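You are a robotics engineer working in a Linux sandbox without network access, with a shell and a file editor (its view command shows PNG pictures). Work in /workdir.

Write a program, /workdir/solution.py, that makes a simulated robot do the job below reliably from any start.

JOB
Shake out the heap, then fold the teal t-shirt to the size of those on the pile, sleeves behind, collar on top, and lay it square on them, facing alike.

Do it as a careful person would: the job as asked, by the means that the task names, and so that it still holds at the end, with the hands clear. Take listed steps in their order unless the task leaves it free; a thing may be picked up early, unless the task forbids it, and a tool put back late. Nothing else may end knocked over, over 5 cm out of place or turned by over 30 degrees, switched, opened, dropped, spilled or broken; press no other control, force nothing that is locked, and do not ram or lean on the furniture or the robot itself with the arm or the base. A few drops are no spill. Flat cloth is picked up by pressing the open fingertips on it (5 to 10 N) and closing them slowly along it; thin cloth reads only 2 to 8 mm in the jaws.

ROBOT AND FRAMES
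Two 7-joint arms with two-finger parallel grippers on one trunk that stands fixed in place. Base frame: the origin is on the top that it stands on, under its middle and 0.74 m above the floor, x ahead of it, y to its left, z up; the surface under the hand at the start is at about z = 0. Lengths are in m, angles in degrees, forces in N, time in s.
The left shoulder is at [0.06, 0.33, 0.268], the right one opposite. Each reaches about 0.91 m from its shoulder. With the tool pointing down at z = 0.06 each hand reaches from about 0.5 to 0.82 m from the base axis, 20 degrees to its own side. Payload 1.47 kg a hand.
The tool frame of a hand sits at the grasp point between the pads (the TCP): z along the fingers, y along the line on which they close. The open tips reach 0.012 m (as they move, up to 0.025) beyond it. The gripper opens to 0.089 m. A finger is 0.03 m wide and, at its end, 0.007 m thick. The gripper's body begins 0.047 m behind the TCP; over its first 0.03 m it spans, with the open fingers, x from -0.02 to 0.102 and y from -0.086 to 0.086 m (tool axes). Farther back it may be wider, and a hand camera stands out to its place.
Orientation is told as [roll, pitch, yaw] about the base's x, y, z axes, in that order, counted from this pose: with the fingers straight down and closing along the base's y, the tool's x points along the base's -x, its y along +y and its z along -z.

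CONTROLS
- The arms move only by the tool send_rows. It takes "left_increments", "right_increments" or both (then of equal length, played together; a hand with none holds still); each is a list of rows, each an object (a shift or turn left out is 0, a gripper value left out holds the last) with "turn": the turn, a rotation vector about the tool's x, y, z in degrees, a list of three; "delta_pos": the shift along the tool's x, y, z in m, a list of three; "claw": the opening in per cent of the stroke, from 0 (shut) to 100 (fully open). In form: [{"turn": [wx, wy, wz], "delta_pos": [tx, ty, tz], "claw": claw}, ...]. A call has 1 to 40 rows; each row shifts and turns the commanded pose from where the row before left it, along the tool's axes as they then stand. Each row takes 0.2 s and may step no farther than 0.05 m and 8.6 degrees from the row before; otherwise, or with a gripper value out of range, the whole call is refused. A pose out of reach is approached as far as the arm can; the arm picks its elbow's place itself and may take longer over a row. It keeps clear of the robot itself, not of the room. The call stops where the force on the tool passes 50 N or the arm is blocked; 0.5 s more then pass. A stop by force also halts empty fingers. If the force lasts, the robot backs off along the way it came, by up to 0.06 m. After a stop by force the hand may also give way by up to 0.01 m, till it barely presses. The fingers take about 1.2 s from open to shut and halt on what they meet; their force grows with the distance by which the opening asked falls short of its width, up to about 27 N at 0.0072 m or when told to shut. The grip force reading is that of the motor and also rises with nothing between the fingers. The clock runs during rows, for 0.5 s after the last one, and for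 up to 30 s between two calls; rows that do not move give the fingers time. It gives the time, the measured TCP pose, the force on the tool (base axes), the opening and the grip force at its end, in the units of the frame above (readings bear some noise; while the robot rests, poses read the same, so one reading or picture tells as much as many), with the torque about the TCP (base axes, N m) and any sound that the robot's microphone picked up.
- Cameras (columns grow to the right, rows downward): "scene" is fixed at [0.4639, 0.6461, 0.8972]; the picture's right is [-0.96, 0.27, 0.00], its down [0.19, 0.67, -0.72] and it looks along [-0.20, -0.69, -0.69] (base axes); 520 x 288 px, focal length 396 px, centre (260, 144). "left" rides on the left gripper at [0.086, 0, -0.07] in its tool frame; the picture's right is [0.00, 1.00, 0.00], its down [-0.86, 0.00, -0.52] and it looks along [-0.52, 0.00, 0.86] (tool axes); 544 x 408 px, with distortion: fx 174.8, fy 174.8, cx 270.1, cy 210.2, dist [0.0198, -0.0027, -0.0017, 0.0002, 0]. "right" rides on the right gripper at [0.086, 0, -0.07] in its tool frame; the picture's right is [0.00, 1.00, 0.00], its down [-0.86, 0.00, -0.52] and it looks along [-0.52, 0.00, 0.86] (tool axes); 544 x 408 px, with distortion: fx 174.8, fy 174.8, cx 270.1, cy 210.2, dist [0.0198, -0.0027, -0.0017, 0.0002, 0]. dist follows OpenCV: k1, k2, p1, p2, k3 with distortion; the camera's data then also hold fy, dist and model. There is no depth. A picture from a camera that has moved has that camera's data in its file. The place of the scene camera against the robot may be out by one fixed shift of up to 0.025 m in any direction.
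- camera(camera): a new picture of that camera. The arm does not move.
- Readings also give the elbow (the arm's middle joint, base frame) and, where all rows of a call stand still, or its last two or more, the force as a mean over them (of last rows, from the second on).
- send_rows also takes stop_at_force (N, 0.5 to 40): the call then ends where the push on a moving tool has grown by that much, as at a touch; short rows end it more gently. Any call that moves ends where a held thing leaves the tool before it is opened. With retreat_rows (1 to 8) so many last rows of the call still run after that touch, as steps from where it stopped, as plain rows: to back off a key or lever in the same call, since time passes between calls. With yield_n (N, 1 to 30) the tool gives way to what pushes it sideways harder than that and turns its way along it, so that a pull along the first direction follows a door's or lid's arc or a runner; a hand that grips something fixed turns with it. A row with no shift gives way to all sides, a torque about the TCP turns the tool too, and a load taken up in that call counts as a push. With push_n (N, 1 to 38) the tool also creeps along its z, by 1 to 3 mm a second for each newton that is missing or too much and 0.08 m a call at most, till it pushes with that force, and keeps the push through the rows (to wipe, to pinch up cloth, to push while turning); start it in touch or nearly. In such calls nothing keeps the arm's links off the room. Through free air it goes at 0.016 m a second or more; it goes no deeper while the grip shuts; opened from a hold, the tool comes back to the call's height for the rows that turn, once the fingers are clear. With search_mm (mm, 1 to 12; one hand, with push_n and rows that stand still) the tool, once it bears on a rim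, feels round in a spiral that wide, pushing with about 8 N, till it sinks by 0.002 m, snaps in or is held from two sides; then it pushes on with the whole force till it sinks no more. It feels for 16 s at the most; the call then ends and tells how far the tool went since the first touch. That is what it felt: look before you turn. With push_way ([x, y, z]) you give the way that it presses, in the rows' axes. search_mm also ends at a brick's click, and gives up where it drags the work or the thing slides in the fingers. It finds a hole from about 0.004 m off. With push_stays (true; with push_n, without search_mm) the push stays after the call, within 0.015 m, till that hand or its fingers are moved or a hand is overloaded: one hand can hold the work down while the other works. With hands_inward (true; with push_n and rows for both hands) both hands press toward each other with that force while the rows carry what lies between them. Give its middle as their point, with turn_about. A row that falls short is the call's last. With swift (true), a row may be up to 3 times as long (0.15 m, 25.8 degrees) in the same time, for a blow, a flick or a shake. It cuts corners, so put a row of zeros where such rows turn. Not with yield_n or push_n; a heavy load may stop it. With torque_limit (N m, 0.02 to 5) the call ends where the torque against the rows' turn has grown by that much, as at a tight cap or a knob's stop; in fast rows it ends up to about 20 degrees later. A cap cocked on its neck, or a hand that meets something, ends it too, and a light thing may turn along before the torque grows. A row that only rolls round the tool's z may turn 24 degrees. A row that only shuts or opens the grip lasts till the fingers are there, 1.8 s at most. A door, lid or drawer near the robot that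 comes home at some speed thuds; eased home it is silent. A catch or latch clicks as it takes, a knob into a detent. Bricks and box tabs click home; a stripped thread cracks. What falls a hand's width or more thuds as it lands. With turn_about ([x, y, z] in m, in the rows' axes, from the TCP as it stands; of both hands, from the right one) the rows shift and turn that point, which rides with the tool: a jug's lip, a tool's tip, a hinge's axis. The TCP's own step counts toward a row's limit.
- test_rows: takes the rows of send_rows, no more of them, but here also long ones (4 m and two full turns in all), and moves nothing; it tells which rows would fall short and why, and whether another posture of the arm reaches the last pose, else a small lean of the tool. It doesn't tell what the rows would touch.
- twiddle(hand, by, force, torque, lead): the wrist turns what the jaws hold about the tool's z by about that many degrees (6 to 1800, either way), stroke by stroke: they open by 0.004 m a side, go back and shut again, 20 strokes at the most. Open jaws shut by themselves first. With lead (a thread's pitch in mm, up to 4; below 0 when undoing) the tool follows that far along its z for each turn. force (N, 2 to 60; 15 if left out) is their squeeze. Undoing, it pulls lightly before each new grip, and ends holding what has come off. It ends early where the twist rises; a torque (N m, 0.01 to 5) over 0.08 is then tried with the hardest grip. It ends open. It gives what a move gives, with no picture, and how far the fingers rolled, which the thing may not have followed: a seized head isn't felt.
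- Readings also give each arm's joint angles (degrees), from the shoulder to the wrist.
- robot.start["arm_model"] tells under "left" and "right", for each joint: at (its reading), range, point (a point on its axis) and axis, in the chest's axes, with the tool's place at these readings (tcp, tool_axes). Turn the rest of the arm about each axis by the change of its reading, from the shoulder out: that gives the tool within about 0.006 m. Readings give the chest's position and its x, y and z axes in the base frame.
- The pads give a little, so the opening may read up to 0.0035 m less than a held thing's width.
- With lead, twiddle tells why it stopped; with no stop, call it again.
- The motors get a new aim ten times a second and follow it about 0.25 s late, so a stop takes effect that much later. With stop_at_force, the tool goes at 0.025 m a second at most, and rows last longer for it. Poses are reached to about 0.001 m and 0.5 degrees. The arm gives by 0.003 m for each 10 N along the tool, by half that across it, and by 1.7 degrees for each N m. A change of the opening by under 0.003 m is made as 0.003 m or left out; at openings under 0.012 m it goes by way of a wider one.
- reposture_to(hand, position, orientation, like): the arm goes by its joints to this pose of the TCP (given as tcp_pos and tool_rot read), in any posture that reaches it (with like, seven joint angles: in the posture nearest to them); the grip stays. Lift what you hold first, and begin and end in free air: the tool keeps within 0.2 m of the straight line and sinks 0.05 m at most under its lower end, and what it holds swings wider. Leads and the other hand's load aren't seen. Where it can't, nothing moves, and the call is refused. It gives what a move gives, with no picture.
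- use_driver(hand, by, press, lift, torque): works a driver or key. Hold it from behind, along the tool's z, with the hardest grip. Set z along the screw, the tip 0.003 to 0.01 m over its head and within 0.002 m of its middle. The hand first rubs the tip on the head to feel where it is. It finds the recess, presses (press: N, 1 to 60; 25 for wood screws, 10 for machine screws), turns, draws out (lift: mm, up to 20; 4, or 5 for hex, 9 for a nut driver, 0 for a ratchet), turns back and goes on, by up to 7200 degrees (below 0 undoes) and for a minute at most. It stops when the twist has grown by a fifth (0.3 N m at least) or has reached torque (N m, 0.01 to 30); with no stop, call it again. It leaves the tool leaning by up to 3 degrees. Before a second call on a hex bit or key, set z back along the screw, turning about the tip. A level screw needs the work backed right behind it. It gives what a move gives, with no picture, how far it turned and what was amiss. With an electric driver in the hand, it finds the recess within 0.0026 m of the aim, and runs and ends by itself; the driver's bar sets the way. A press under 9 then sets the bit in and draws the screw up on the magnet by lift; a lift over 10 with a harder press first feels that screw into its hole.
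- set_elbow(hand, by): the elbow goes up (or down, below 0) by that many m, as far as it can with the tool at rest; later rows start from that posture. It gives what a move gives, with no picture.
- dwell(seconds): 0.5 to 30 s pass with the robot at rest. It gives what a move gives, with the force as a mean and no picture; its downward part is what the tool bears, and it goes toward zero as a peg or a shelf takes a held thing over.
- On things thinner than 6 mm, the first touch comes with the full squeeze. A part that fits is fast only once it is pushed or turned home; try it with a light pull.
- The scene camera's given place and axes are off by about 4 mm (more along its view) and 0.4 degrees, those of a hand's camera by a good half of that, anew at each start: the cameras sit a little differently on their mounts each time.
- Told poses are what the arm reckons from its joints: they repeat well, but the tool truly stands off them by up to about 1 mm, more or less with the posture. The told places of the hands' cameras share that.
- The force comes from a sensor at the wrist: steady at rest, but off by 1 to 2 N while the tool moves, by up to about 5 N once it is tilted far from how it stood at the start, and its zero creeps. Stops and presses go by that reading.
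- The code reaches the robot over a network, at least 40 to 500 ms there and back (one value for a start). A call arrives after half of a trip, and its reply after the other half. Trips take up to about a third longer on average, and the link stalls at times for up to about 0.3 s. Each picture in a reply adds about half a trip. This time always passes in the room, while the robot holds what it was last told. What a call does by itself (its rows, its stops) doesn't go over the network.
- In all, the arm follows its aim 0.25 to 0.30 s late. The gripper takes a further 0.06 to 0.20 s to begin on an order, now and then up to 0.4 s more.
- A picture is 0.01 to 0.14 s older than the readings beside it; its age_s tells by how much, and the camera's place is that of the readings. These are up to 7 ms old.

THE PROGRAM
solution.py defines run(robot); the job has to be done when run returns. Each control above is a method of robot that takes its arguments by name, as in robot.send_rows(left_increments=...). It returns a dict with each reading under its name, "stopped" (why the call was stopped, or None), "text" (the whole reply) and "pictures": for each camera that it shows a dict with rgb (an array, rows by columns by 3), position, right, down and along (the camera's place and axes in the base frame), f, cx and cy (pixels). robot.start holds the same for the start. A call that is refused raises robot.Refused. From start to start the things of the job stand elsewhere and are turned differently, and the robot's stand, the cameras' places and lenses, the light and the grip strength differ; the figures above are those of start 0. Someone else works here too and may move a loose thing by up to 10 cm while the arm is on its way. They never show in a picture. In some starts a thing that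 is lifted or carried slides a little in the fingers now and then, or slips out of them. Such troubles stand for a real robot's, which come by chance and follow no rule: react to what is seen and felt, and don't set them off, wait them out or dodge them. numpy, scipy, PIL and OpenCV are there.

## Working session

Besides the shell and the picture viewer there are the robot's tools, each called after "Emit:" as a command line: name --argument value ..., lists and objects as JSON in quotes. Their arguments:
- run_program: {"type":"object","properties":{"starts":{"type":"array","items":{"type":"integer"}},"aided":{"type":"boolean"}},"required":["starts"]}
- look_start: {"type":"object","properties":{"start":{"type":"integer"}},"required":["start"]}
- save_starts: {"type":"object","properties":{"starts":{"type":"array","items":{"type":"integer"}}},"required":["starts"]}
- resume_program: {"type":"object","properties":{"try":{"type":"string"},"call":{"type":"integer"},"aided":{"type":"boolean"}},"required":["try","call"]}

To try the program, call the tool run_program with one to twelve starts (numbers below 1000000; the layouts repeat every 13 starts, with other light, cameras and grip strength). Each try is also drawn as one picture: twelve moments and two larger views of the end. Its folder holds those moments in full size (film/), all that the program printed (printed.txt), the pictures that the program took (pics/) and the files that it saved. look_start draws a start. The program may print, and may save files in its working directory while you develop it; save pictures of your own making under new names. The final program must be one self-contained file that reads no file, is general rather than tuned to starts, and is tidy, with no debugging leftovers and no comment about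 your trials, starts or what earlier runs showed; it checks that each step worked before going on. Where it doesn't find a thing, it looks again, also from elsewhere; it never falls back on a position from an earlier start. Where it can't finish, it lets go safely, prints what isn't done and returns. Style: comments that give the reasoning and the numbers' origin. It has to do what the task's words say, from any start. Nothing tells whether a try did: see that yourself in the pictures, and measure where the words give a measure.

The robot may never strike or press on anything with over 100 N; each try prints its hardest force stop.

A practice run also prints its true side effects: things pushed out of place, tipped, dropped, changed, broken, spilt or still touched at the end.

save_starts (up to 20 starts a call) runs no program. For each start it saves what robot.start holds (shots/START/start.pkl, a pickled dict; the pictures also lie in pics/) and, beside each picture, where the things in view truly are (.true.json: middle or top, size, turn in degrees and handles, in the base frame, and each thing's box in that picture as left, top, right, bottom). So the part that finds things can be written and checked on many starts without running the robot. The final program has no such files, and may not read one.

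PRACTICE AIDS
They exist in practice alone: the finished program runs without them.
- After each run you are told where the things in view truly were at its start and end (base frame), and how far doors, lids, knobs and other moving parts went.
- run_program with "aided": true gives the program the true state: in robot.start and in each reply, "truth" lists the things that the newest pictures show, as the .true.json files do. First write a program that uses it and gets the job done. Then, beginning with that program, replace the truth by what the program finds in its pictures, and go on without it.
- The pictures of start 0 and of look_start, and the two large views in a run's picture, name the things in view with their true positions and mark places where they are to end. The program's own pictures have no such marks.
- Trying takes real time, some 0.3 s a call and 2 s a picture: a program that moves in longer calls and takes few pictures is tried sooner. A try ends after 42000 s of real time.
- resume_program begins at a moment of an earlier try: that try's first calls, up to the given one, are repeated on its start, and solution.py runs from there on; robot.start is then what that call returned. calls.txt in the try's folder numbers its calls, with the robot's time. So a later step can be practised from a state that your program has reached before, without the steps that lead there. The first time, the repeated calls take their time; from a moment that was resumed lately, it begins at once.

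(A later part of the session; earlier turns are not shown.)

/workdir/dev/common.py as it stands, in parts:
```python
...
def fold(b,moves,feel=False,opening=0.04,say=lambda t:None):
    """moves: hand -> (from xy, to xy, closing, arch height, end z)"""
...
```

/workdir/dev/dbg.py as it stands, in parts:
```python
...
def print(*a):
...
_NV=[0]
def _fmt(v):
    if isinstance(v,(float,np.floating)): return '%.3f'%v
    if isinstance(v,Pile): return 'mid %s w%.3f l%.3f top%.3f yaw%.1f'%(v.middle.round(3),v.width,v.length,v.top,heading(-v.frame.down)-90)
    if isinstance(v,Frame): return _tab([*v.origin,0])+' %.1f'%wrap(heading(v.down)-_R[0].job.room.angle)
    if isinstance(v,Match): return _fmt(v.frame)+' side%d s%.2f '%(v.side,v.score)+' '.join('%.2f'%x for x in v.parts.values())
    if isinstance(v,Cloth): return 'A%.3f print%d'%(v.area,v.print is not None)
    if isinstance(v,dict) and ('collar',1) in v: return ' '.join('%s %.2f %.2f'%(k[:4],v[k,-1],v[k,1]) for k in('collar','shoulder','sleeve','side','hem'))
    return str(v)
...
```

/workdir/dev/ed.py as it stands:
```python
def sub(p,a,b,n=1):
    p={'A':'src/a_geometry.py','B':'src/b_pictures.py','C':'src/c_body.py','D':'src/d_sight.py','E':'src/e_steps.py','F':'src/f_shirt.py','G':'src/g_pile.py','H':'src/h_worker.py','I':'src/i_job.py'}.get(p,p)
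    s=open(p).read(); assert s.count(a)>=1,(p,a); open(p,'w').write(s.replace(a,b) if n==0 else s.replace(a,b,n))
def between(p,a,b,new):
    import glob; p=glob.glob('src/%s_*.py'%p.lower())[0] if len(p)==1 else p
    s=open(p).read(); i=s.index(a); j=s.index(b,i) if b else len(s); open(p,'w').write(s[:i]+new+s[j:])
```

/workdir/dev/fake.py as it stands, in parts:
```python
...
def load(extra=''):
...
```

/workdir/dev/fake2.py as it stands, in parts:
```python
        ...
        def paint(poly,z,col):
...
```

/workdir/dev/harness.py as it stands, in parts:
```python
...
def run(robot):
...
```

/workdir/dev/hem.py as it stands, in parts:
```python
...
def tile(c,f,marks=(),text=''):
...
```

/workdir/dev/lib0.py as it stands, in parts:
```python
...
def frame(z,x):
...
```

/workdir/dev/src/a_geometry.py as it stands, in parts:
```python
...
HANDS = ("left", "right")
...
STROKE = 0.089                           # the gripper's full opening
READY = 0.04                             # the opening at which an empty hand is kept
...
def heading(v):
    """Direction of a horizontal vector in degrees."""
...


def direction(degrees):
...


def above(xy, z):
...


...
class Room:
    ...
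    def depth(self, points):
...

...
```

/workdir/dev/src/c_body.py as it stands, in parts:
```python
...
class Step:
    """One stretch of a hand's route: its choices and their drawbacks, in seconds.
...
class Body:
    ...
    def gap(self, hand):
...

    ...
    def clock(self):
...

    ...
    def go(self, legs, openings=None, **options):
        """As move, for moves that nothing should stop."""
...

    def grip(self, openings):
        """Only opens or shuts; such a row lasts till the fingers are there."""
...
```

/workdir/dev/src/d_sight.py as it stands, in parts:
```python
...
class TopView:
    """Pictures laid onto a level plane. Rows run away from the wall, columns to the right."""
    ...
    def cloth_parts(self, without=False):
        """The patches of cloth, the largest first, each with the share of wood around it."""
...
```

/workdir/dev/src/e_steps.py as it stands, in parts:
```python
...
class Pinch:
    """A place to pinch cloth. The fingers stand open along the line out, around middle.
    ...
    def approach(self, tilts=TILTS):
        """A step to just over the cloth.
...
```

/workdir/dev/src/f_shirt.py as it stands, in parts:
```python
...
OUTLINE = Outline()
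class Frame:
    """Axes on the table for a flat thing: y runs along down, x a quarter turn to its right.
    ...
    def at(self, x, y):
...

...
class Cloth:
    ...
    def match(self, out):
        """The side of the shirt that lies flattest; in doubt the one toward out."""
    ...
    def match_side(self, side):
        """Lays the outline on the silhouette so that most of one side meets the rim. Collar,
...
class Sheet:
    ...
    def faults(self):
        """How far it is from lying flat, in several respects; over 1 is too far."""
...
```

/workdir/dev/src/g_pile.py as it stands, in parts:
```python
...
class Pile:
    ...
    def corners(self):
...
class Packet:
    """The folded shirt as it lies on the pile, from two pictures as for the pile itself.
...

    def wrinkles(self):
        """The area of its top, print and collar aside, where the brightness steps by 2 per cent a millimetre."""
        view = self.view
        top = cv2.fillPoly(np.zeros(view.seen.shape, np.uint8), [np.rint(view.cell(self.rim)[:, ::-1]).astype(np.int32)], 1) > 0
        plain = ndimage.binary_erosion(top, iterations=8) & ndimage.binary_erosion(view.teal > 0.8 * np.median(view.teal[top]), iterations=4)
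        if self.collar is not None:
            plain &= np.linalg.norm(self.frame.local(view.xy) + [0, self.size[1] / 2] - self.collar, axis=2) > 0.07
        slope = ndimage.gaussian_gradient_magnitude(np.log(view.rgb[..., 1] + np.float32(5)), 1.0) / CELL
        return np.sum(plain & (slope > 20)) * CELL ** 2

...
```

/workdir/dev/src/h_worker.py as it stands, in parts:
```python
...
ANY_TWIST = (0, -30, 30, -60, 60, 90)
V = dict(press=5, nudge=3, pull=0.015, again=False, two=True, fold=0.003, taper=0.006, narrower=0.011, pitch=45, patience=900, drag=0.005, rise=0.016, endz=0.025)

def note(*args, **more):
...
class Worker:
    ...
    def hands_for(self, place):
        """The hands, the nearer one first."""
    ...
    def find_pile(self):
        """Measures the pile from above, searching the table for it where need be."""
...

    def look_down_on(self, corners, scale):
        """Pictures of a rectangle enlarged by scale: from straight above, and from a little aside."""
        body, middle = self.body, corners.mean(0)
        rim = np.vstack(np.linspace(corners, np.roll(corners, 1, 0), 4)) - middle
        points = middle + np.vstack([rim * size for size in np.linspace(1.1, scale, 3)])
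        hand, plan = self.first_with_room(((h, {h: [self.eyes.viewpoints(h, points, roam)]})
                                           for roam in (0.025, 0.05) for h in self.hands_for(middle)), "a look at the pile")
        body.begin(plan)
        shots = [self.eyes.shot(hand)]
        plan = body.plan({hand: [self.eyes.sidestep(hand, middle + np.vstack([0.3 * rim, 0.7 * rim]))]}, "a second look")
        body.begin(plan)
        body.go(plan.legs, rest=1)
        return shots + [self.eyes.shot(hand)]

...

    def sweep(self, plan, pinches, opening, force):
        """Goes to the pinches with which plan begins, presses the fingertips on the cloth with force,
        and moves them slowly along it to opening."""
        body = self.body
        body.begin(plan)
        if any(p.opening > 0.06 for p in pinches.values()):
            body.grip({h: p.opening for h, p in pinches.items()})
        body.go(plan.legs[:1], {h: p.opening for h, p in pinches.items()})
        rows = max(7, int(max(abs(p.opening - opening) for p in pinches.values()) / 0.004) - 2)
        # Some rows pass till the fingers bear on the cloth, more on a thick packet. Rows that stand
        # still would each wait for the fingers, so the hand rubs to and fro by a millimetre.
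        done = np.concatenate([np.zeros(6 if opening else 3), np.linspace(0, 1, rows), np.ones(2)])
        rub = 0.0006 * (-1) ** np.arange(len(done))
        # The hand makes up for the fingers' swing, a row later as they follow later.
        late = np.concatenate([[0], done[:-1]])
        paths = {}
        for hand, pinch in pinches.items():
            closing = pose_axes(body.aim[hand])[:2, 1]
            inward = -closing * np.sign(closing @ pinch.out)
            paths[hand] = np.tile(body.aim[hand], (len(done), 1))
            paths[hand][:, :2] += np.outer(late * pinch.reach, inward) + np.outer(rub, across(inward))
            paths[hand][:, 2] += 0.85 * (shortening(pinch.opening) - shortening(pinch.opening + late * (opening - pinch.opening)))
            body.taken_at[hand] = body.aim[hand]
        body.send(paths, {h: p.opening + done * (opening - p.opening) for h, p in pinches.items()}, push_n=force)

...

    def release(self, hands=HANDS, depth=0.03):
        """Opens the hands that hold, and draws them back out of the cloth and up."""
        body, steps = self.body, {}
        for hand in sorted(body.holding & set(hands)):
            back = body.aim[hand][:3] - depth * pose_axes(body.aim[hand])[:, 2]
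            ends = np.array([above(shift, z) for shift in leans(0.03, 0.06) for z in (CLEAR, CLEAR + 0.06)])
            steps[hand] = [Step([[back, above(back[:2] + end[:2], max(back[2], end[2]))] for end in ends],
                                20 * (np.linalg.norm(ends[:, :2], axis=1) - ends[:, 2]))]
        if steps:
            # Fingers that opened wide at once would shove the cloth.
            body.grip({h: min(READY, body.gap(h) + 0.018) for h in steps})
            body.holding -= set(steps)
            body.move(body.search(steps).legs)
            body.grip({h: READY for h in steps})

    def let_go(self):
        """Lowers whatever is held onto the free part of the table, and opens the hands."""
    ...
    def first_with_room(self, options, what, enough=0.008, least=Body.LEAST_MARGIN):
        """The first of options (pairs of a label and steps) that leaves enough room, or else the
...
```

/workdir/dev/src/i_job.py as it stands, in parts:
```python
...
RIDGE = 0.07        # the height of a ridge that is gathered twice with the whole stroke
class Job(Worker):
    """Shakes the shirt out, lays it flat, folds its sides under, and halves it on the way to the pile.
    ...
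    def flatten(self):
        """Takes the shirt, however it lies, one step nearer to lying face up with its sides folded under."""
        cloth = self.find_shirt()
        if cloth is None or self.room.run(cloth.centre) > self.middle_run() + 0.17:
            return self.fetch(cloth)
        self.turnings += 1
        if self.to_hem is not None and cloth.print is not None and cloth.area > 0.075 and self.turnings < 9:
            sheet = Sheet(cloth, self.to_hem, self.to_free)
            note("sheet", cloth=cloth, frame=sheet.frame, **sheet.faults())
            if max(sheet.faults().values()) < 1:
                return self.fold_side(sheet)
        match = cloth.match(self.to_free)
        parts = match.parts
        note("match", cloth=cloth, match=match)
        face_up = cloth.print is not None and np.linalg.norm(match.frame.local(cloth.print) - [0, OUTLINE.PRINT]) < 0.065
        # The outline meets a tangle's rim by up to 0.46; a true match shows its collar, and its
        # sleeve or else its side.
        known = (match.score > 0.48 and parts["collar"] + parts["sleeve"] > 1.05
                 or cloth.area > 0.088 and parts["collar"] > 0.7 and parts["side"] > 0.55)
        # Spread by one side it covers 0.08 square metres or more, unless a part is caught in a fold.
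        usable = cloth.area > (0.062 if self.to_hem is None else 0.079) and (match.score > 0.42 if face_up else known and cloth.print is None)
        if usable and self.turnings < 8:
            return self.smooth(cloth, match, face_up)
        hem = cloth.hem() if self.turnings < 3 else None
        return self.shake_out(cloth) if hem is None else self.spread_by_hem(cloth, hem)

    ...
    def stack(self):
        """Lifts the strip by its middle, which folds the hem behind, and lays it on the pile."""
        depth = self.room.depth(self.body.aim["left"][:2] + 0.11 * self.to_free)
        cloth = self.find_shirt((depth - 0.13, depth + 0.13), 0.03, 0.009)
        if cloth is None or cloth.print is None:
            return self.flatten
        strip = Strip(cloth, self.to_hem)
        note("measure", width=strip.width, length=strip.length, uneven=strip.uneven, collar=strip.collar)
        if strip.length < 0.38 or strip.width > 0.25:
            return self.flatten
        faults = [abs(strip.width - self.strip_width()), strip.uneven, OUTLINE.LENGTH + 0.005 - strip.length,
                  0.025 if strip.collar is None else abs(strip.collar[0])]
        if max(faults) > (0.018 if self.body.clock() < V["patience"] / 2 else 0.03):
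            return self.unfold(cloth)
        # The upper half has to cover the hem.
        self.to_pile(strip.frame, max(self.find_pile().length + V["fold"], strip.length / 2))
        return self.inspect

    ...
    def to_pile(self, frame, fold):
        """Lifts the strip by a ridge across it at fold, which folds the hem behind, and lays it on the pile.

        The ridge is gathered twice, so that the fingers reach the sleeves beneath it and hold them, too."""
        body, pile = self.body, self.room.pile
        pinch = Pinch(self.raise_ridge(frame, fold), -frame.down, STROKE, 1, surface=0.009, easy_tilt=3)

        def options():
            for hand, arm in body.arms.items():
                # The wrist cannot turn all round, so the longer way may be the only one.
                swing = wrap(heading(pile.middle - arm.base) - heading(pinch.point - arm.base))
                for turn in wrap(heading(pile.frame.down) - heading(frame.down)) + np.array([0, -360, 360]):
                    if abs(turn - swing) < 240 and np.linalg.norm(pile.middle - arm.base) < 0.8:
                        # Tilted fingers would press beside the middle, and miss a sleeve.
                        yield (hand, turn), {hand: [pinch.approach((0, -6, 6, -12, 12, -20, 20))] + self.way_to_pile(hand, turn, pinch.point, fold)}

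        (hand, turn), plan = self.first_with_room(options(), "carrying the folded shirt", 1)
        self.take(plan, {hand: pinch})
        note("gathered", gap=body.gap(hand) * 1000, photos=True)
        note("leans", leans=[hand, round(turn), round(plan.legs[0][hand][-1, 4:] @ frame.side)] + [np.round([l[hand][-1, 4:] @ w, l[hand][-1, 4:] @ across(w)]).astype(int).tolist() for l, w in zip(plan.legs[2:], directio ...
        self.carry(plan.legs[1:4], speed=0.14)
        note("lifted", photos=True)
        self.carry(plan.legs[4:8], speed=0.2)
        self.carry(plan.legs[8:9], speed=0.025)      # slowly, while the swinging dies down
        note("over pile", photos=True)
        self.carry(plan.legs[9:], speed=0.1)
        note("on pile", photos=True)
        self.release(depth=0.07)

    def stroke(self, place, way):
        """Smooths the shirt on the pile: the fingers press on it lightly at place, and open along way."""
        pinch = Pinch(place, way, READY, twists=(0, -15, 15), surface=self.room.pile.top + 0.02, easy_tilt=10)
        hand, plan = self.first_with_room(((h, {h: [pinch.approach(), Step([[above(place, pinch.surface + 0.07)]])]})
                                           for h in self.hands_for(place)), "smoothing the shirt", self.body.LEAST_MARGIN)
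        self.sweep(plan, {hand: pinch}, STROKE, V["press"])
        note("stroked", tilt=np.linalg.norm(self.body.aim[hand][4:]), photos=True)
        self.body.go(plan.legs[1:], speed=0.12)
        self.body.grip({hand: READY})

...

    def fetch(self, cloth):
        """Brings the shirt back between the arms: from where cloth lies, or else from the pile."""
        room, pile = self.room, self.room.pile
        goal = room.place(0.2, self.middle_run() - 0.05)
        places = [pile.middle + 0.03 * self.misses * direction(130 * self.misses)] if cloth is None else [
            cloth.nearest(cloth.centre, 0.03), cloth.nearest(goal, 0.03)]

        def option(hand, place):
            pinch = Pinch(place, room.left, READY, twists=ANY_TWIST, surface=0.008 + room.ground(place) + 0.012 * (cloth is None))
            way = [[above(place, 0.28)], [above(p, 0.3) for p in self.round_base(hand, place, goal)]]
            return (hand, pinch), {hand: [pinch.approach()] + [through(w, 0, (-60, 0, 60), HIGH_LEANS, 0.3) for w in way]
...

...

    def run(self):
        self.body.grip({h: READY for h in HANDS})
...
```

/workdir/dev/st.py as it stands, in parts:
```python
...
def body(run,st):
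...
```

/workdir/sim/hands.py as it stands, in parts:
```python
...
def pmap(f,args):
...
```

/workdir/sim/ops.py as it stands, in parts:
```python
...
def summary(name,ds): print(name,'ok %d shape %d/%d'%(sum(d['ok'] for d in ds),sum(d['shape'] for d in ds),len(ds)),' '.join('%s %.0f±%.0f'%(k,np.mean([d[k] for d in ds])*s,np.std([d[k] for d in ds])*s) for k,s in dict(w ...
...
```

View /workdir/dev/m.png

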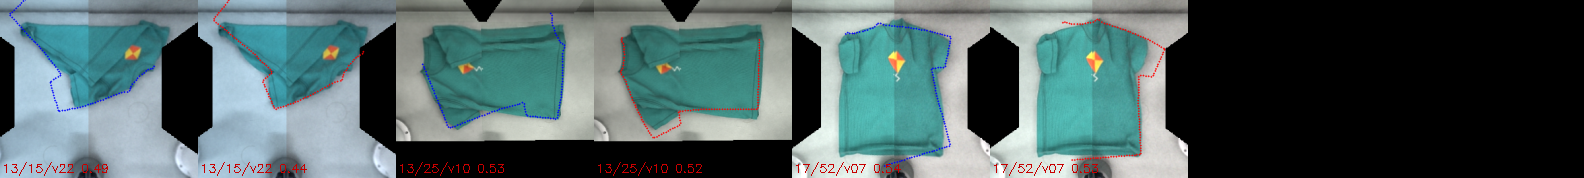

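```bash
cd /workdir/dev && python3 -c "
from ed import *
sub('F','side=(0.7, 1.5), hem=(1, 1.5)','side=(2, 3), hem=(2, 3)')
"; python3 mt2.py; cat src/c_body.py | sed -n '/^class Body/,$p' | grep -n "def " ; sed -n '/    def send/,$p' src/c_body.py; sed -n '71,200p' dbg.py; cat all.sh mkh.py
```

```text
013_start15/v22 0.068 True | 0 0.49 0.037 0.089 | 1 0.44 0.070 0.066
013_start25/v10 0.108 True | 0 0.53 0.403 0.339 | 1 0.52 0.016 0.008
017_start52/v07 0.118 True | 0 0.54 0.082 0.057 | 1 0.61 0.020 0.018
190
7:    def __init__(self, robot, room):
17:    def possible_rests(self, hand):
31:    def measured(self, hand, near_yaw=0.0):
36:    def joints(self, hand):
39:    def balls(self, hand):
42:    def gap(self, hand):
45:    def force(self, hand):
48:    def clock(self):
51:    def picture(self, camera):
56:    def margins(self, hand, q):
65:        def from_column(base):
75:    def penalty(self, margin):
80:    def fade(index):
83:    def search(self, steps):
120:    def plan(self, steps, what):
129:    def joint_way(self, hand, start, goal, other):
132:        def margins(q):
160:    def ranked_rests(self, hand, avoid):
171:    def moves_for(self, order):
182:    def moves_to(self, plan):
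208:    def begin(self, plan):
216:    def swing(self, hand, q):
224:    def reposture(self, hand, q, halvings=2):
246:    def send(self, paths, openings=None, **options):
277:    def move(self, legs, openings=None, speed=0.22, rest=0, **options):
297:    def go(self, legs, openings=None, **options):
303:    def grip(self, openings):
    def send(self, paths, openings=None, **options):
        """Plays poses, one a row. openings maps a hand to one opening in m, or one for each row."""
        count = len(next(iter(paths.values())))
        for first in range(0, count, 40):
            rows = {}
            for hand, path in paths.items():
                poses = np.vstack([self.aim[hand], path[first:first + 40]])
                back = pose_axes(poses).swapaxes(1, 2)
                tcp = poses[:, :3] - TIP * back[:, 2]
                shifts = (back[:-1] @ np.diff(tcp, axis=0)[..., None])[..., 0]
                turns = Rotation.from_matrix(back[:-1] @ back[1:].swapaxes(1, 2)).as_rotvec(degrees=True)
                rows[hand] = [{"delta_pos": s.tolist(), "turn": t.tolist()} for s, t in zip(shifts, turns)]
                if openings and hand in openings:
                    for row, opening in zip(rows[hand], np.broadcast_to(openings[hand], count)[first:]):
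                        row["claw"] = float(np.clip(100 * opening / STROKE, 0, 100))
                self.aim[hand] = poses[-1]
            reply = self.robot.send_rows(**{h + "_increments": r for h, r in rows.items()}, **options)
            self.reading.update(reply)
            stopped = reply["stopped"]
            for hand in paths:
                now = self.measured(hand, self.aim[hand][3])
                short = np.linalg.norm((now - self.aim[hand])[:3])
                if short > 0.02 and "push_n" not in options:
                    stopped = stopped or f"the {hand} hand fell short of its goal"
                # Under load the arm gives way, so there the pose asked for is the better guess.
                if stopped or "push_n" in options or short > 0.01 or np.linalg.norm(self.force(hand)) < 3:
                    self.aim[hand] = now
            if stopped:
                return stopped
        return None

    def move(self, legs, openings=None, speed=0.22, rest=0, **options):
        """Goes through the waypoints of legs at speed (m/s), then stands still for rest rows."""
        hands = list(legs[0])
        ways = {h: self.aim[h][None] for h in hands}
        for leg in legs:
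            count = len(next(iter(leg.values())))
            ways = {h: np.vstack([way, leg[h] if h in leg else way[[-1] * count]]) for h, way in ways.items()}
        ways = np.array(list(ways.values()))
        swift = speed > 0.225
        # A row lasts 0.2 s, and may turn by 8.6 degrees (a swift one by 25.8).
        paths = subdivide(ways, speed * 0.2, 20 if swift else 8.2)
        if swift:
            # Half steps at both ends, so that the hand sets off and arrives gently.
            first, last = (ways[:, :1] + paths[:, :1]) / 2, paths[:, -1:]
            before = paths[:, -2:-1] if paths.shape[1] > 1 else first
            paths = np.concatenate([first, paths[:, :-1], (before + last) / 2, last], 1)
            options["swift"] = True
        paths = np.concatenate([paths] + [paths[:, -1:]] * rest, 1)
        return self.send(dict(zip(hands, paths)), openings, **options)

    def go(self, legs, openings=None, **options):
        """As move, for moves that nothing should stop."""
        stopped = self.move(legs, openings, **options)
        if stopped:
            raise Failure(stopped)

    def grip(self, openings):
        """Only opens or shuts; such a row lasts till the fingers are there."""
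        self.send({h: self.aim[h][None] for h in openings}, openings)
#!/bin/bash
cd /workdir/dev; export OMP_NUM_THREADS=1 OPENBLAS_NUM_THREADS=1
python3 fake2.py 0 1 2 3 4 5 6 > /tmp/a.txt 2>&1 & python3 fake2.py 7 8 9 10 11 12 > /tmp/b.txt 2>&1; wait; cat /tmp/a.txt /tmp/b.txt | cut -c1-${W:-260}
"""mkh.py variants.py -> harness.py (picks the variant by the layout's pile position)"""
import sys,pickle
P=pickle.load(open('/workdir/dev/piles.pkl','rb'))
open('/workdir/dev/harness.py','w').write(open(sys.argv[1]).read()+'''
_PILES=%r
def run(robot):
    L=Logged(robot)
    key=robot.start['left_joint angles']+robot.start['right_joint angles']
    i=min(_PILES,key=lambda k:np.abs(np.subtract(_PILES[k],key)).sum())
    V.update(COMMON); V.update(VARIANTS.get(i,{})); print('layout',i,V)
    try:
        L.job=Job(L); L.job.run()
    except (Failure,SystemExit) as f:
        print('END',f)
    except Exception:
        import traceback; print('CRASH',traceback.format_exc())
'''%{i:(lambda s:list(s['left_joint angles'])+list(s['right_joint angles']))(pickle.load(open(f'/workdir/shots/{i}/start.pkl','rb'))) for i in range(13)})
```

```bash
cd /workdir/dev && python3 - <<'E'
import fake,pickle,numpy as np
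g=fake.load()
for f in ('53/v05','58/v13','52/v07'):
    D=pickle.load(open('../runs/017_start%s_view.pkl'%f,'rb')); room=g['Room'](D['corner'],D['angle']); v=g['TopView'](room,D['shots']); c=g['Cloth'](v,[m for m,w in v.cloth_parts() if w<.2][0]); T=lambda p:np.round([room.depth(p),room.run(p)],3)
    print(f,c.area,T(np.array(D['truth']['neck'][:2])))
    for s in(-1,1):
        m=c.match_side(s); print(s,T(m.frame.origin),round(g['heading'](m.frame.down)-room.angle),round(m.score,2),{k:round(x,2) for k,x in m.parts.items()})
E
cat fake2.py
```

```text
53/v05 0.127448 [0.018 0.414]
-1 [0.011 0.411] 176 0.51 {'collar': np.float64(0.7), 'shoulder': np.float64(0.92), 'sleeve': np.float64(0.19), 'side': np.float64(0.61), 'hem': np.float64(0.01)}
1 [0.013 0.422] 173 0.57 {'collar': np.float64(0.94), 'shoulder': np.float64(0.96), 'sleeve': np.float64(0.32), 'side': np.float64(0.91), 'hem': np.float64(0.58)}
58/v13 0.102076 [0.046 0.36 ]
-1 [0.046 0.316] -167 0.56 {'collar': np.float64(0.62), 'shoulder': np.float64(0.76), 'sleeve': np.float64(0.77), 'side': np.float64(0.73), 'hem': np.float64(0.18)}
1 [0.063 0.519] 159 0.51 {'collar': np.float64(0.74), 'shoulder': np.float64(0.53), 'sleeve': np.float64(0.75), 'side': np.float64(0.19), 'hem': np.float64(0.29)}
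52/v07 0.118368 [0.05  0.391]
-1 [0.02  0.382] 182 0.61 {'collar': np.float64(0.49), 'shoulder': np.float64(0.48), 'sleeve': np.float64(0.12), 'side': np.float64(0.78), 'hem': np.float64(0.91)}
1 [0.019 0.396] 179 0.59 {'collar': np.float64(0.03), 'shoulder': np.float64(0.05), 'sleeve': np.float64(0.03), 'side': np.float64(0.84), 'hem': np.float64(0.92)}
"""dry run of the whole job: kinematics + a paper-folding stand-in for the cloth"""
import sys,os,fake,pickle,time,glob,json,numpy as np,cv2
R=pickle.load(open('/workdir/dev/rooms.pkl','rb'))
PILES=pickle.load(open('/workdir/dev/piles.pkl','rb'))
def dry(i,variant={},verbose=False,shift=(0,0),mirror=int(os.environ.get('M',0)),face=int(os.environ.get('FACE',1))):
    os.makedirs('/tmp/fk',exist_ok=True); os.chdir('/tmp/fk'); t0=time.process_time()
    G=fake.load(''.join(open('/workdir/dev/'+f).read() for f in ['dbg.py','why.py'])); log=[]; G['print']=lambda *a:log.append(' '.join(map(str,a)))
    G.setdefault('V',{}).update(variant); r=fake.Fake(i,G); room=G['Room'](R[i]['corner'],R[i]['angle']); P=room.place; F=G['Frame']; d=G['direction']
    c,yaw=PILES[i]; c=np.add(c,shift); pf=F(c,-d(yaw+90)); box=lambda f,w,l,y=0:f.at(np.array([-1,1,1,-1])*w/2,np.array([-1,-1,1,1])*l/2+y)
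    H=np.array([p[1:] for p in G['Outline'].HALF]); full=np.vstack([H,(H*[-1,1])[::-1]])
    st={'poly':[np.array([c[:2] for c in [t for t in R[i]['T'].values() if t['name']=='teal t-shirt'][0]['corners']])],'sides':0}
    def render(p):
        im=np.full(p['rgb'].shape,150,np.uint8)
        def paint(poly,z,col):
            dense=np.concatenate([np.linspace(poly[k-1],poly[k],8) for k in range(len(poly))]); u,v,_=G['project'](p,np.column_stack([dense,np.full(len(dense),z)]))
            if ((np.column_stack([dense,np.full(len(dense),z)])-p['position'])@p['along']).min()>0.03: cv2.fillPoly(im,[np.clip(np.stack([u,v],1),-3000,3000).round().astype(np.int32)],col)
        paint(box(pf,.224,.27),.008,(150,110,70))
        for poly in st['poly']: paint(poly,.003,(35,125,115))
        if st.get('print') is not None: paint(box(F(st['print'],[1,0]),.04,.04),.003,(240,150,30))
        for z in (.012,.025,.038): paint(box(pf,.186,.222),z,(35,125,115))
        paint(box(pf,.045,.045,.025),.05 if st['poly'] else .07,(240,150,30))
        return im
    r.render=render; L=G['Logged'](r); note=G['note']
    def hook(tag,**kw):
        b=L.job.body
        mid=L.job.middle_run() if L.job.room.pile else 0
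        if tag=='trailed': st['poly']=[np.array([P(p[0],p[1]+mid-.39) for p in[(.14,.1),(.08,.4),(.16,.53),(.22,.4)]])]; st['n']=0; st['print']=None
        HEM=int(os.environ.get('HEM',0))
        if tag=='spread' and HEM and 'hem' not in st:
            m=mirror or (1 if i%2 else -1)
            pts=[(.37,-.15),(.37,.15),(.12,.16),(.05,.24),(.05,-.24),(.12,-.16)] if HEM==1 else [(.05,-.22*m),(.29,-.04*m),(.05,.22*m)]
            st['poly']=[np.array([P(a,mid+b) for a,b in pts])]; st['hem']=st['poly'][0][:2]
        elif tag=='spread' and HEM and st['hem'] is not None:
            st['hem']=None; st['n']=1; f=F((b.aim['left']+b.aim['right'])[:2]/2+.4*room.ahead,d(room.angle+180+3*(mirror or 1))); st['poly']=[f.at(*full.T)]; st['print']=f.at(0,.135) if face else None
        elif tag=='spread' and HEM and st['n']==1 and not os.environ.get('ALL'): raise SystemExit('ok')
        elif tag=='spread':
            m=mirror or (1 if i%2 else -1); a,e=(b.aim[h][:2] for h in (('left','right') if m==1 else ('right','left')))
            st['n']+=1; up=face or st['n']>1; k=kw['lay']
            if st['n']==1:
                A,E=np.array([-.225*m,.11]),np.array([.14*m,.405]); f=F([0,0],[0,1]); ang=G['heading'](e-a)-G['heading'](f.at(*E)-f.at(*A)); f=F([0,0],d(90+ang)); f=F((a+e)/2-f.at(*(A+E)/2),f.down)
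                pts=np.vstack([H[:11]*[m,1],(H[:7]*[-m,1])[::-1]])
            elif k=='second': f=st['f']; pts=full.copy(); pts[:,0]=np.clip(pts[:,0],-.088,.088)
            else:
                g=int(k[4:]); x=.12 if st['n']==2 else .088
                dn=-room.left*m; f=F(a-.05*dn-g*x*room.ahead,dn); pts=full.copy(); pts[:,0]=g*m*np.maximum(g*m*pts[:,0],-x)
            st['poly']=[f.at(*pts.T)]; st['f']=f; st['print']=f.at(0,.135) if up else None
        if tag=='on pile':
            st['poly']=[]; st['print']=None
            if os.environ.get('REDO') and not st.get('redone'): st['bad']=.04; st['redone']=1
        if tag=='spread' and kw['lay']=='second' and os.environ.get('REDO') and not st.get('refolded'): st['bad']=.04; st['refolded']=1
        if tag=='fetched': st['poly']=[np.array([P(p[0],p[1]+mid-.39) for p in[(.14,.3),(.08,.4),(.16,.53),(.26,.4)]])]
        if tag=='FAILED': raise SystemExit(str(kw['why']))
        kw.pop('view',None) if tag!='bad pile' else 0; note(tag,**kw)
    G['note']=hook; G['Cloth'].hem=lambda c:st.get('hem'); G['collar_place']=lambda v,f:np.array([st.pop('bad',0),.01])
    try: L.job=G['Job'](L); L.job.run(); res='ok'
    except (G['Failure'],SystemExit) as f: res='ok' if str(f)=='ok' else 'FAIL '+str(f)
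    plans=[l.split('what=')[1].replace('margin=','').replace('cost=','').split(' cpu')[0].split() for l in log if l.startswith('    plan')]
    c=[p for p in plans if p[0]=='carrying']; plans=[p for p in plans if p[0]!='carrying' and p[1]!='look' and (p[0]=='raising' or not os.environ.get('END'))]+sorted(c,key=lambda p:float(p[-1]))[:3]
    print(i,res,'t',L.clock,'rep',getattr(r,'reposts',0),'cpu',round(time.process_time()-t0),' '.join('%s:%d/%d'%((p[0] if len(p[0])>3 else p[1])[:4],float(p[-2])*1000,float(p[-1])) for p in plans),flush=True)
    print('    ',[l.split('leans=')[1].replace(' ','') for l in log if 'leans=' in l][:1]) if os.environ.get('SITE') else 0
    if verbose: print('\n'.join(log))
    elif res!='ok': print('\n'.join([l for l in log if 'WHY' in l][-2:])[:700])
if __name__=='__main__':
    var=eval('dict(%s)'%os.environ.get('V',''))
    D={'VARIANTS':{}}
    if os.environ.get('VF'): exec(open(os.environ['VF']).read(),D)
    for i in map(int,sys.argv[1:]): dry(i,{**var,**D['VARIANTS'].get(i,{})},os.environ.get('VERB'))
```

```bash
cd /workdir/sim && cat > f10.py <<'E'
from f7 import *
for op in (.026,.045,.06,.08):
    R=pmap(lambda s:run(s,op=op),range(36)); summary(op,[r[1] for r in R])
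E
python3 f10.py | grep -v took | cut -c1-150; cd ../dev; cat > /tmp/e.py <<'E'
from ed import *
sub('H','''    def sweep(self, plan, pinches, opening, force):
        """Goes to the pinches with which plan begins, presses the fingertips on the cloth with force,
        and moves them slowly along it to opening."""''','''    def sweep(self, plan, pinches, opening, force, shift=(0, 0), turn=0):
        """Goes to the pinches with which plan begins, presses the fingertips on the cloth with force,
        and moves them slowly along it to opening, while the hand shifts and turns."""''')
sub('H','''            paths[hand] = np.tile(body.aim[hand], (len(done), 1))
''','''            paths[hand] = body.aim[hand] + np.outer(done, [*shift, 0, turn, 0, 0])
''')
sub('H','''    def release(self, hands=HANDS, depth=0.03):
        """Opens the hands that hold, and draws them back out of the cloth and up."""''','''    def release(self, hands=HANDS, slack=0.018, depth=0.03):
        """Opens the hands that hold by slack, and draws them back out of the cloth by depth, and up."""''')
sub('H','min(READY, body.gap(h) + 0.018)','min(body.gap(h), 0.022) + slack')
sub('H','''    def look_down_on(self''','''    def find_packet(self):
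        """The shirt as it lies folded on the pile, or None if it does not show its print there."""
        shots = self.look_down_on(self.room.pile.corners(), 1.5)
        note("end", view=TopView(self.room, shots, 0.065))
        with suppress(Failure):
            packet = Packet(self.room, shots)
            note("packet", size=(packet.size * 1000).round(), shift=(self.room.pile.frame.local(self.room.pile.frame.origin + packet.shift) * 1000).round(), turn=round(packet.turn), off=packet.off_pile(), faults=" ".join("%s%.2f" % (k[:2], v) for k, v in packet.faults().items()))
            return packet
        return None

    def look_down_on(self''')
sub('H','press=5, nudge=3,','press=5, nudge=5, strokes=0,')
sub('H','patience=900','patience=1300')
sub('G','''    def wrinkles(self):''','''    def off_pile(self):
        """How far it lies off the pile's edges, or askew, as a share of what is allowed."""
        pile = self.pile
        local = pile.frame.local(self.rim)
        edges = np.array([local.min(0), local.max(0)]) - [[-pile.width / 2, 0], [pile.width / 2, pile.length]]
        return max(np.abs(edges).max() / 0.025, abs(self.turn) / 10)

    def wrinkles(self):''')
sub('I','self.release(depth=0.07)','''# The ridge swells as the grip eases, and must not stay wedged in the fingers.
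        self.release(slack=0.05, depth=RIDGE)''')
sub('I','''        face_up = cloth.print is not None and np.linalg.norm(match.frame.local(cloth.print) - [0, OUTLINE.PRINT]) < 0.065
''','''        face_up = cloth.print is not None
''')
sub('I','''parts["collar"] + parts["sleeve"] > 1.05
''','''(parts["collar"] + parts["sleeve"] > 1.05 or cloth.area > OUTLINE.OPEN_AREA)
''')
sub('I','known and cloth.print is None)','known)')
sub('I','return self.inspect','return self.tidy')
sub('I','self.body.clock() < V["patience"] / 2','self.body.clock() < V["patience"]')
between('I','    def stroke(self','    def fetch(self','''    def rub(self, place, way, opening, **movement):
        """Sets the fingers lightly on the shirt on the pile, opening apart along way, and opens them
        fully while the hand makes movement."""
        pinch = Pinch(place, way, opening, twists=(0, -15, 15), surface=self.room.pile.top + (0.012 if movement else 0.02), easy_tilt=10)
        # This is left out where the arms cannot do it, as the next look judges the shirt anyway.
        try:
            hand, plan = self.first_with_room(((h, {h: [pinch.approach(), Step([[above(place, pinch.surface + 0.07)]])]})
                                               for h in self.hands_for(place)), "smoothing the shirt", self.body.LEAST_MARGIN)
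            self.sweep(plan, {hand: pinch}, STROKE, V["press"], **movement)
            self.body.go([{hand: self.body.aim[hand][None] + [0, 0, 0.085, 0, 0, 0]}], speed=0.12)
        except Failure as failure:
            note("no stroke", why=failure)
        self.body.grip({h: READY for h in HANDS})

    def stroke(self, packet):
        """Spreads pleats out: across the neck and the chest, and toward the corners of the fold."""
        pile = self.room.pile
        frame = packet.frame if packet else Frame(pile.middle, pile.frame.down)
        ends = [((-0.048, 0.05, 90), (0.048, 0.05, 90)), ((-0.035, 0.055, 45), (0.035, 0.055, -45))][V["strokes"]]
        for x, y, angle in ((0, -0.065, 0), (0, -0.005, 0), *ends):
            self.rub(frame.at(x, y), direction(heading(frame.side) + angle * (-1 if V["strokes"] else 1)), READY)
        note("stroked")
        return self.find_packet()

    def square_up(self, packet, slack):
        """Slides and turns the shirt on the pile till its corners lie within slack of their places."""
        for _ in range(3):
            if packet is None or max(np.linalg.norm(packet.shift), 0.13 * abs(np.radians(packet.turn))) < slack:
                break
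            self.rub(packet.frame.origin, packet.frame.side, STROKE, shift=-packet.shift, turn=-packet.turn)
            note("nudged")
            packet = self.find_packet()
        return packet

    def tidy(self):
        """Smooths the shirt on the pile and squares it up. If it is not neat even then, it is folded anew."""
        def fault():
            return max(packet.faults().values()) if packet else np.inf

        # While there is time, the shirt has to keep well within the limits, as the pictures err a little.
        allowed = np.interp(self.body.clock(), [V["patience"] / 2, V["patience"]], [0.7, 1])
        last_try = self.body.clock() > V["patience"]
        packet = self.stroke(self.square_up(self.find_packet(), 0.025))
        if 0.6 < fault() < 1.5 or last_try:
            packet = self.stroke(packet)
        if fault() < allowed + 0.2 or last_try:
            packet = self.square_up(packet, 0.008)
        if fault() < allowed and packet.off_pile() < allowed:
            note("ACCEPTED", photos=True)
            return None
        if last_try:
            raise Unfinished("the shirt lies on the pile, but not neatly")
        return self.fetch(None)

''')
E
PYTHONPATH=. python3 /tmp/e.py; sed -n 1,60p src/a_geometry.py; cat build.sh
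```

```text
0.026 ok 16 shape 17/36 w 179±10 l 218±10 fill 88±4 top 49±11 h90 39±7 off -7±8 cx -49±7 cy -0±7 yc 110±10 yh 150±14 hang 96±30
0.045 ok 18 shape 16/36 w 179±9 l 218±10 fill 88±3 top 48±11 h90 39±7 off -7±9 cx -49±6 cy 0±7 yc 110±10 yh 150±13 hang 95±31
0.06 ok 16 shape 17/36 w 180±9 l 217±10 fill 88±4 top 49±10 h90 39±7 off -8±9 cx -48±6 cy 0±7 yc 110±10 yh 150±13 hang 95±31
0.08 ok 15 shape 17/36 w 180±10 l 218±10 fill 88±4 top 47±9 h90 39±7 off -8±9 cx -47±7 cy -0±7 yc 110±10 yh 150±13 hang 95±31
from collections import namedtuple
from contextlib import suppress
from functools import partial

import numpy as np
import cv2
from scipy import ndimage
from scipy.spatial.transform import Rotation

HANDS = ("left", "right")
OTHER = {"left": "right", "right": "left"}
TOOL_DOWN = np.diag([-1.0, 1.0, -1.0])   # tool axes at roll = pitch = yaw = 0
STROKE = 0.089                           # the gripper's full opening
READY = 0.04                             # the opening at which an empty hand is kept
TIP = 0.025                              # from the TCP to the tips of the shut fingers


class Failure(Exception):
    """A step that did not work; the text says which."""


class Missed(Failure):
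    """A pinch that caught no cloth, and so has left the shirt as it was."""


def unit(v):
    v = np.asarray(v, float)
    return v / max(np.linalg.norm(v), 1e-12)


def heading(v):
    """Direction of a horizontal vector in degrees."""
    return float(np.degrees(np.arctan2(v[1], v[0])))


def direction(degrees):
    return np.array([np.cos(np.radians(degrees)), np.sin(np.radians(degrees))])


def above(xy, z):
    return np.array([xy[0], xy[1], z])


def across(v):
    """A horizontal vector turned a quarter turn to the left."""
    return np.array([-v[1], v[0]])


def mirrored(vectors, line):
    """Horizontal vectors mirrored in the line along a unit vector."""
    return 2 * np.multiply.outer(vectors @ line, line) - vectors


def wrap(degrees):
    return (degrees + 180.0) % 360.0 - 180.0


def pose(xy, z, yaw=0.0, lean=(0.0, 0.0)):
    """A hand's pose as six numbers that can be blended linearly.

#!/bin/bash
# build.sh exp.py : sources + debug + experiment -> solution.py
cd /workdir/dev; cat src/*.py dbg.py "$@" > ../solution.py
```

```bash
cd /workdir/dev && for d in ../runs/01[457]*; do grep -h "pile pile=" $d/log.txt | sed 's/.*mid \[//; s/\].*//' | awk 'NR==1{x=$1;y=$2} END{printf "%d:%.0f ", NR, 1000*sqrt(($1-x)^2+($2-y)^2)}'; done; echo; cat > /tmp/e.py <<'E'
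from ed import *
sub('A','''

def unit(v):''','''

class Unfinished(Exception):
    """The job is given up; the text says what is not done."""


def unit(v):''')
between('I','    def run(self):',None,'''    # ---- from stage to stage

    def begin(self):
        self.body.grip({h: READY for h in HANDS})
        self.find_pile()
        return self.flatten

    def run(self):
        stage = self.begin
        while stage:
            # One more attempt takes about 450 s.
            if self.setbacks >= 25 or self.body.clock() > V["patience"] + 700 and stage == self.flatten:
                raise Unfinished("the shirt could not be folded and laid on the pile")
            try:
                stage = stage()
            except Missed as failure:
                note("MISSED", why=failure)
                self.misses += 1
                self.setbacks += 1
                self.let_go()
            # A shape that is too odd to be measured counts as a failed step, too.
            except (Failure, self.body.robot.Refused, ValueError, IndexError) as failure:
                note("FAILED", why=failure, at=failure.__traceback__)
                self.setbacks += 1
                self.turnings += 2
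                self.to_hem, self.to_free = None, -self.to_free
                self.let_go()
                stage = self.flatten if self.room.pile else self.begin


def run(robot):
    try:
        Job(robot).run()
    except (Unfinished, Failure) as reason:
        print(f"Not done: {reason}.")
''')
sub('dbg.py',"def _fmt(v):\n","def _fmt(v):\n    if type(v).__name__=='traceback':\n        import traceback; return '/'.join('%s:%d'%(f.name,f.lineno) for f in traceback.extract_tb(v)[1:])\n")
sub('fake2.py',"paint(box(pf,.045,.045,.025),.05 if st['poly'] else .07,(240,150,30))","""if not st['poly']: paint(box(F(pf.origin+st['off'],d(G['heading'](pf.down)+500*st['off'])),.184,.224),.07,(40,145,130))
        paint(box(pf,.045,.045,.025),.045 if st['poly'] else .08,(240,150,30))""")
sub('fake2.py',"st['poly']=[]; st['print']=None","st['poly']=[]; st['print']=None; st['off']=.012")
sub('fake2.py',"        if tag=='fetched'","        if tag=='nudged': st['off']/=3\n        if tag=='stroked' and st.get('redone')==1: st['bad']=.045; st['redone']=2\n        if tag=='fetched'")
sub('fake2.py',"(G['Failure'],SystemExit)","(G['Failure'],G['Unfinished'],SystemExit)")
sub('fake2.py',"p[0]=='raising' or","p[0]=='smoothing' or")
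E
PYTHONPATH=. python3 /tmp/e.py; grep -n "self.robot" src/c_body.py | head -3; END=1 ./all.sh; END=1 V=strokes=1 REDO=1 W=150 ./all.sh
```

```text
2:0 1:0 2:0 2:2 2:1 2:0 2:2 2:3 2:4 2:5 2:3 3:0 2:1 2:0 1:0 2:4 2:4 2:0 1:0 2:1 1:0 2:0 2:2 1:0 2:4 2:4 2:1 2:3 2:4 2:3 2:1 2:2 2:1 2:2 2:6 1:0 
148:        self.robot, self.room = robot, room
192:        return self.robot.camera(camera=camera)["pictures"][camera]
358:        self.reading.update(self.robot.reposture_to(
0 ok t 251.8 rep 49 cpu 15 smoo:28/5 smoo:24/7 smoo:30/2 smoo:30/7 smoo:12/10 carr:2/20 carr:4/37
1 ok t 249.9 rep 48 cpu 15 smoo:30/1 smoo:30/3 smoo:26/5 smoo:23/4 smoo:12/5 carr:13/15 carr:12/56
2 ok t 256.1 rep 45 cpu 14 smoo:29/4 smoo:21/7 smoo:30/4 smoo:23/9 smoo:12/10 carr:8/24 carr:12/27
3 ok t 244.9 rep 47 cpu 13 smoo:26/5 smoo:20/7 smoo:30/4 smoo:24/8 smoo:12/10 carr:14/17
4 ok t 255.1 rep 50 cpu 14 smoo:12/11 smoo:21/7 smoo:30/2 smoo:20/7 smoo:12/10 carr:3/18
5 ok t 1579.3 rep 349 cpu 113 smoo:10/7 smoo:9/10 smoo:-14/245 smoo:28/19 smoo:3/12 smoo:10/7 smoo:9/10 smoo:-14/245 smoo:28/19 smoo:3/12 smoo:10/7 smoo:9/10 smoo:-14/245 smoo:28/19 smoo:3/12 smoo:10/7 smoo:9/10 smoo:-14/245 smoo:28/19 smoo:3/12 smoo:10/7 smoo
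6 ok t 237.6 rep 41 cpu 14 smoo:30/1 smoo:30/1 smoo:30/2 smoo:30/4 smoo:12/3 carr:16/14 carr:13/19
7 ok t 257.2 rep 58 cpu 18 smoo:22/2 smoo:18/3 smoo:20/7 smoo:22/5 smoo:12/4 carr:21/12 carr:10/27
8 ok t 242.9 rep 44 cpu 14 smoo:30/2 smoo:30/3 smoo:23/7 smoo:12/11 smoo:12/6 carr:21/19 carr:18/27 carr:3/39
9 ok t 243.0 rep 46 cpu 14 smoo:30/2 smoo:30/3 smoo:30/4 smoo:19/8 smoo:12/6 carr:17/22 carr:9/71
10 ok t 246.0 rep 45 cpu 16 smoo:30/1 smoo:30/1 smoo:30/3 smoo:28/5 smoo:12/4 carr:30/12 carr:19/20
11 ok t 244.2 rep 44 cpu 13 smoo:22/8 smoo:15/9 smoo:30/3 smoo:23/9 smoo:10/13 carr:4/25
12 ok t 243.8 rep 44 cpu 14 smoo:30/2 smoo:30/2 smoo:30/2 smoo:28/4 smoo:12/5 carr:22/11 carr:9/19
0 ok t 589.3 rep 114 cpu 33 smoo:28/5 smoo:24/7 smoo:30/4 smoo:30/8 smoo:28/5 smoo:25/7 smoo:30/3 smoo:30/7 smoo:12/10 carr:11/19 carr:2/19 carr:5/37
1 ok t 1333.1 rep 257 cpu 73 smoo:30/1 smoo:30/3 smoo:30/4 smoo:30/3 smoo:30/1 smoo:30/3 smoo:30/4 smoo:30/3 smoo:30/1 smoo:30/3 smoo:30/4 smoo:30/3 s
2 ok t 572.2 rep 104 cpu 33 smoo:29/5 smoo:24/7 smoo:28/4 smoo:22/10 smoo:29/4 smoo:19/7 smoo:28/4 smoo:22/11 smoo:12/10 carr:9/23 carr:5/24 carr:8/27
3 ok t 572.2 rep 111 cpu 32 smoo:26/5 smoo:24/7 smoo:29/4 smoo:25/9 smoo:26/5 smoo:20/7 smoo:28/4 smoo:24/10 smoo:12/10 carr:19/16 carr:14/17
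4 ok t 589.1 rep 111 cpu 31 smoo:12/11 smoo:21/7 smoo:30/5 smoo:23/5 smoo:12/11 smoo:21/7 smoo:30/5 smoo:24/5 smoo:12/10 carr:9/10 carr:3/18
5 ok t 1616.7 rep 355 cpu 120 smoo:10/7 smoo:9/10 smoo:8/17 smoo:17/16 smoo:10/7 smoo:9/10 smoo:8/17 smoo:17/16 smoo:10/7 smoo:9/10 smoo:8/17 smoo:17/
6 ok t 577.2 rep 98 cpu 36 smoo:30/1 smoo:30/1 smoo:30/3 smoo:28/5 smoo:30/1 smoo:30/1 smoo:30/3 smoo:28/5 smoo:12/4 carr:17/11 carr:30/14 carr:24/16
7 ok t 578.9 rep 115 cpu 35 smoo:21/2 smoo:17/3 smoo:30/5 smoo:29/4 smoo:22/2 smoo:18/2 smoo:30/5 smoo:29/4 smoo:12/5 carr:21/12 carr:16/18 carr:11/25
8 ok t 575.0 rep 100 cpu 31 smoo:30/2 smoo:30/3 smoo:20/6 smoo:16/9 smoo:30/2 smoo:30/3 smoo:20/6 smoo:16/10 smoo:12/6 carr:21/19 carr:23/21 carr:18/2
9 ok t 566.1 rep 103 cpu 33 smoo:30/2 smoo:30/3 smoo:30/3 smoo:13/11 smoo:29/2 smoo:30/3 smoo:30/4 smoo:13/11 smoo:12/6 carr:17/22 carr:10/29 carr:9/7
10 ok t 561.8 rep 99 cpu 34 smoo:30/1 smoo:30/1 smoo:30/2 smoo:30/4 smoo:30/1 smoo:30/1 smoo:30/2 smoo:30/4 smoo:12/4 carr:30/12 carr:28/14 carr:17/19
11 ok t 570.1 rep 103 cpu 30 smoo:22/8 smoo:15/10 smoo:29/5 smoo:25/9 smoo:22/8 smoo:15/10 smoo:29/5 smoo:25/8 smoo:10/13 carr:4/25 carr:8/34
12 ok t 565.5 rep 103 cpu 32 smoo:30/2 smoo:30/2 smoo:30/2 smoo:26/6 smoo:30/2 smoo:30/2 smoo:30/2 smoo:26/5 smoo:12/5 carr:24/9 carr:23/10 carr:9/17
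```

```bash
cd /workdir/dev
VERB=1 V=patience=400 python3 fake2.py 5 | grep -E "^    (packet|pile|no |FAIL|ACC|measure|plan what=a look)" | cut -c1-170 | head -20; sed -n '/^class Eyes/,$p' src/d_sight.py
```

```text
    plan what=a look at the pile margin=0.026 cost=1.946 cpu 1
    pile pile=mid [ 0.182 -0.108] w0.192 l0.227 top0.047 yaw-101.1
    measure width=0.174 length=0.414 uneven=0.000 collar=[0.   0.01]
    plan what=a look at the pile margin=0.028 cost=3.818 cpu 13
    no pile why=the pile was not seen whole
    plan what=a look at the pile margin=0.030 cost=2.110 cpu 16
    pile pile=mid [ 0.182 -0.108] w0.191 l0.227 top0.049 yaw-100.8
    plan what=a look at the pile margin=0.028 cost=3.909 cpu 21
    packet size=[159. 223.] shift=[ -2. -11.] turn=6 off=0.593 faults=si1.28 st0.29 ro-0.24 co0.00 wr0.00
    plan what=a look at the pile margin=0.028 cost=4.151 cpu 22
    packet size=[159. 223.] shift=[ -2. -11.] turn=6 off=0.593 faults=si1.28 st0.29 ro-0.24 co0.00 wr0.00
    plan what=a look at the pile margin=0.028 cost=4.151 cpu 23
    packet size=[159. 223.] shift=[ -2. -11.] turn=6 off=0.593 faults=si1.28 st0.29 ro-0.24 co0.00 wr0.00
    measure width=0.174 length=0.412 uneven=0.000 collar=[0.   0.01]
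    plan what=a look at the pile margin=0.028 cost=3.804 cpu 42
    no pile why=the pile was not seen whole
    plan what=a look at the pile margin=0.030 cost=2.110 cpu 45
    pile pile=mid [ 0.182 -0.108] w0.191 l0.227 top0.049 yaw-100.8
    plan what=a look at the pile margin=0.028 cost=3.908 cpu 50
    packet size=[159. 223.] shift=[ -2. -11.] turn=6 off=0.593 faults=si1.28 st0.29 ro-0.24 co0.00 wr0.00
class Eyes:
    """Takes the hand cameras to where they see a stretch of the table."""

    def __init__(self, body):
        self.body = body
        self.lens = {h: body.robot.start["pictures"][h] for h in HANDS}
        self.blind = {h: own_gripper(self.lens[h]) for h in HANDS}

    def shot(self, hand):
        """A picture, and the pixels in it that the robot itself covers."""
        picture = self.body.picture(hand)
        own = Arm.WRIST
        balls = np.vstack([self.body.balls(OTHER[hand]), self.body.balls(hand)[:own]])
        radii = np.concatenate([Arm.RADII, Arm.RADII[:own]]) + 0.005
        return picture, self.blind[hand] | covered_by_arms(picture, balls, radii)

    def drawbacks(self, hand, poses, points):
        """For each pose, a cost for missing points on the table and for seeing them aslant."""
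        targets, costs = np.column_stack([points, np.zeros(len(points))]), []
        for place, tool in zip(poses[:, :3], pose_axes(poses)):
            camera = place + tool @ CAMERA_PLACE
            right, down, along = CAMERA_AXES @ tool.T
            u, v, seen = project({**self.lens[hand], "position": camera, "right": right,
                                  "down": down, "along": along}, targets)
            seen[seen] = ~self.blind[hand][v[seen].astype(int), u[seen].astype(int)]
            slant = np.linalg.norm(targets[:, :2] - camera[:2], axis=1) / camera[2]
            costs.append(25 * (1 - seen.mean()) + 3 * slant.mean())
        return np.array(costs)

    def viewpoints(self, hand, points, roam):
        """A step to poses from which points are seen, from at most roam beside their middle."""
        room = self.body.room
        centres = [points.mean(0) + roam * (a * room.ahead + b * room.left) for a in (-1, 0, 1) for b in (-1, 0, 1)]
        goals = np.array([pose(c, z, yaw, -tilt * direction(yaw))
                          for c in centres for z in (0.30, 0.37) for tilt in (0, 14, 28)
                          for yaw in room.angle + np.arange(-180, 180, 45)])
        goals[:, :3] -= pose_axes(goals) @ CAMERA_PLACE
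        costs = self.drawbacks(hand, goals, points)
        # The arm may not be able to turn the hand every way, so the best of each yaw are kept.
        order = (np.argsort(costs.reshape(-1, 8), axis=0)[:12] * 8 + np.arange(8)).ravel()
        return Step(goals[order], costs[order])

    def sidestep(self, hand, points):
        """A step of 0.1 m to a second view of points. The hand does not turn, so that the camera's
        error on its mount is the same in both views and drops out of a height."""
        goals = self.body.aim[hand] + np.array([pose(0.1 * direction(d), 0) for d in range(0, 360, 30)])
        return Step(goals[:, None, :3], self.drawbacks(hand, goals, points))
```

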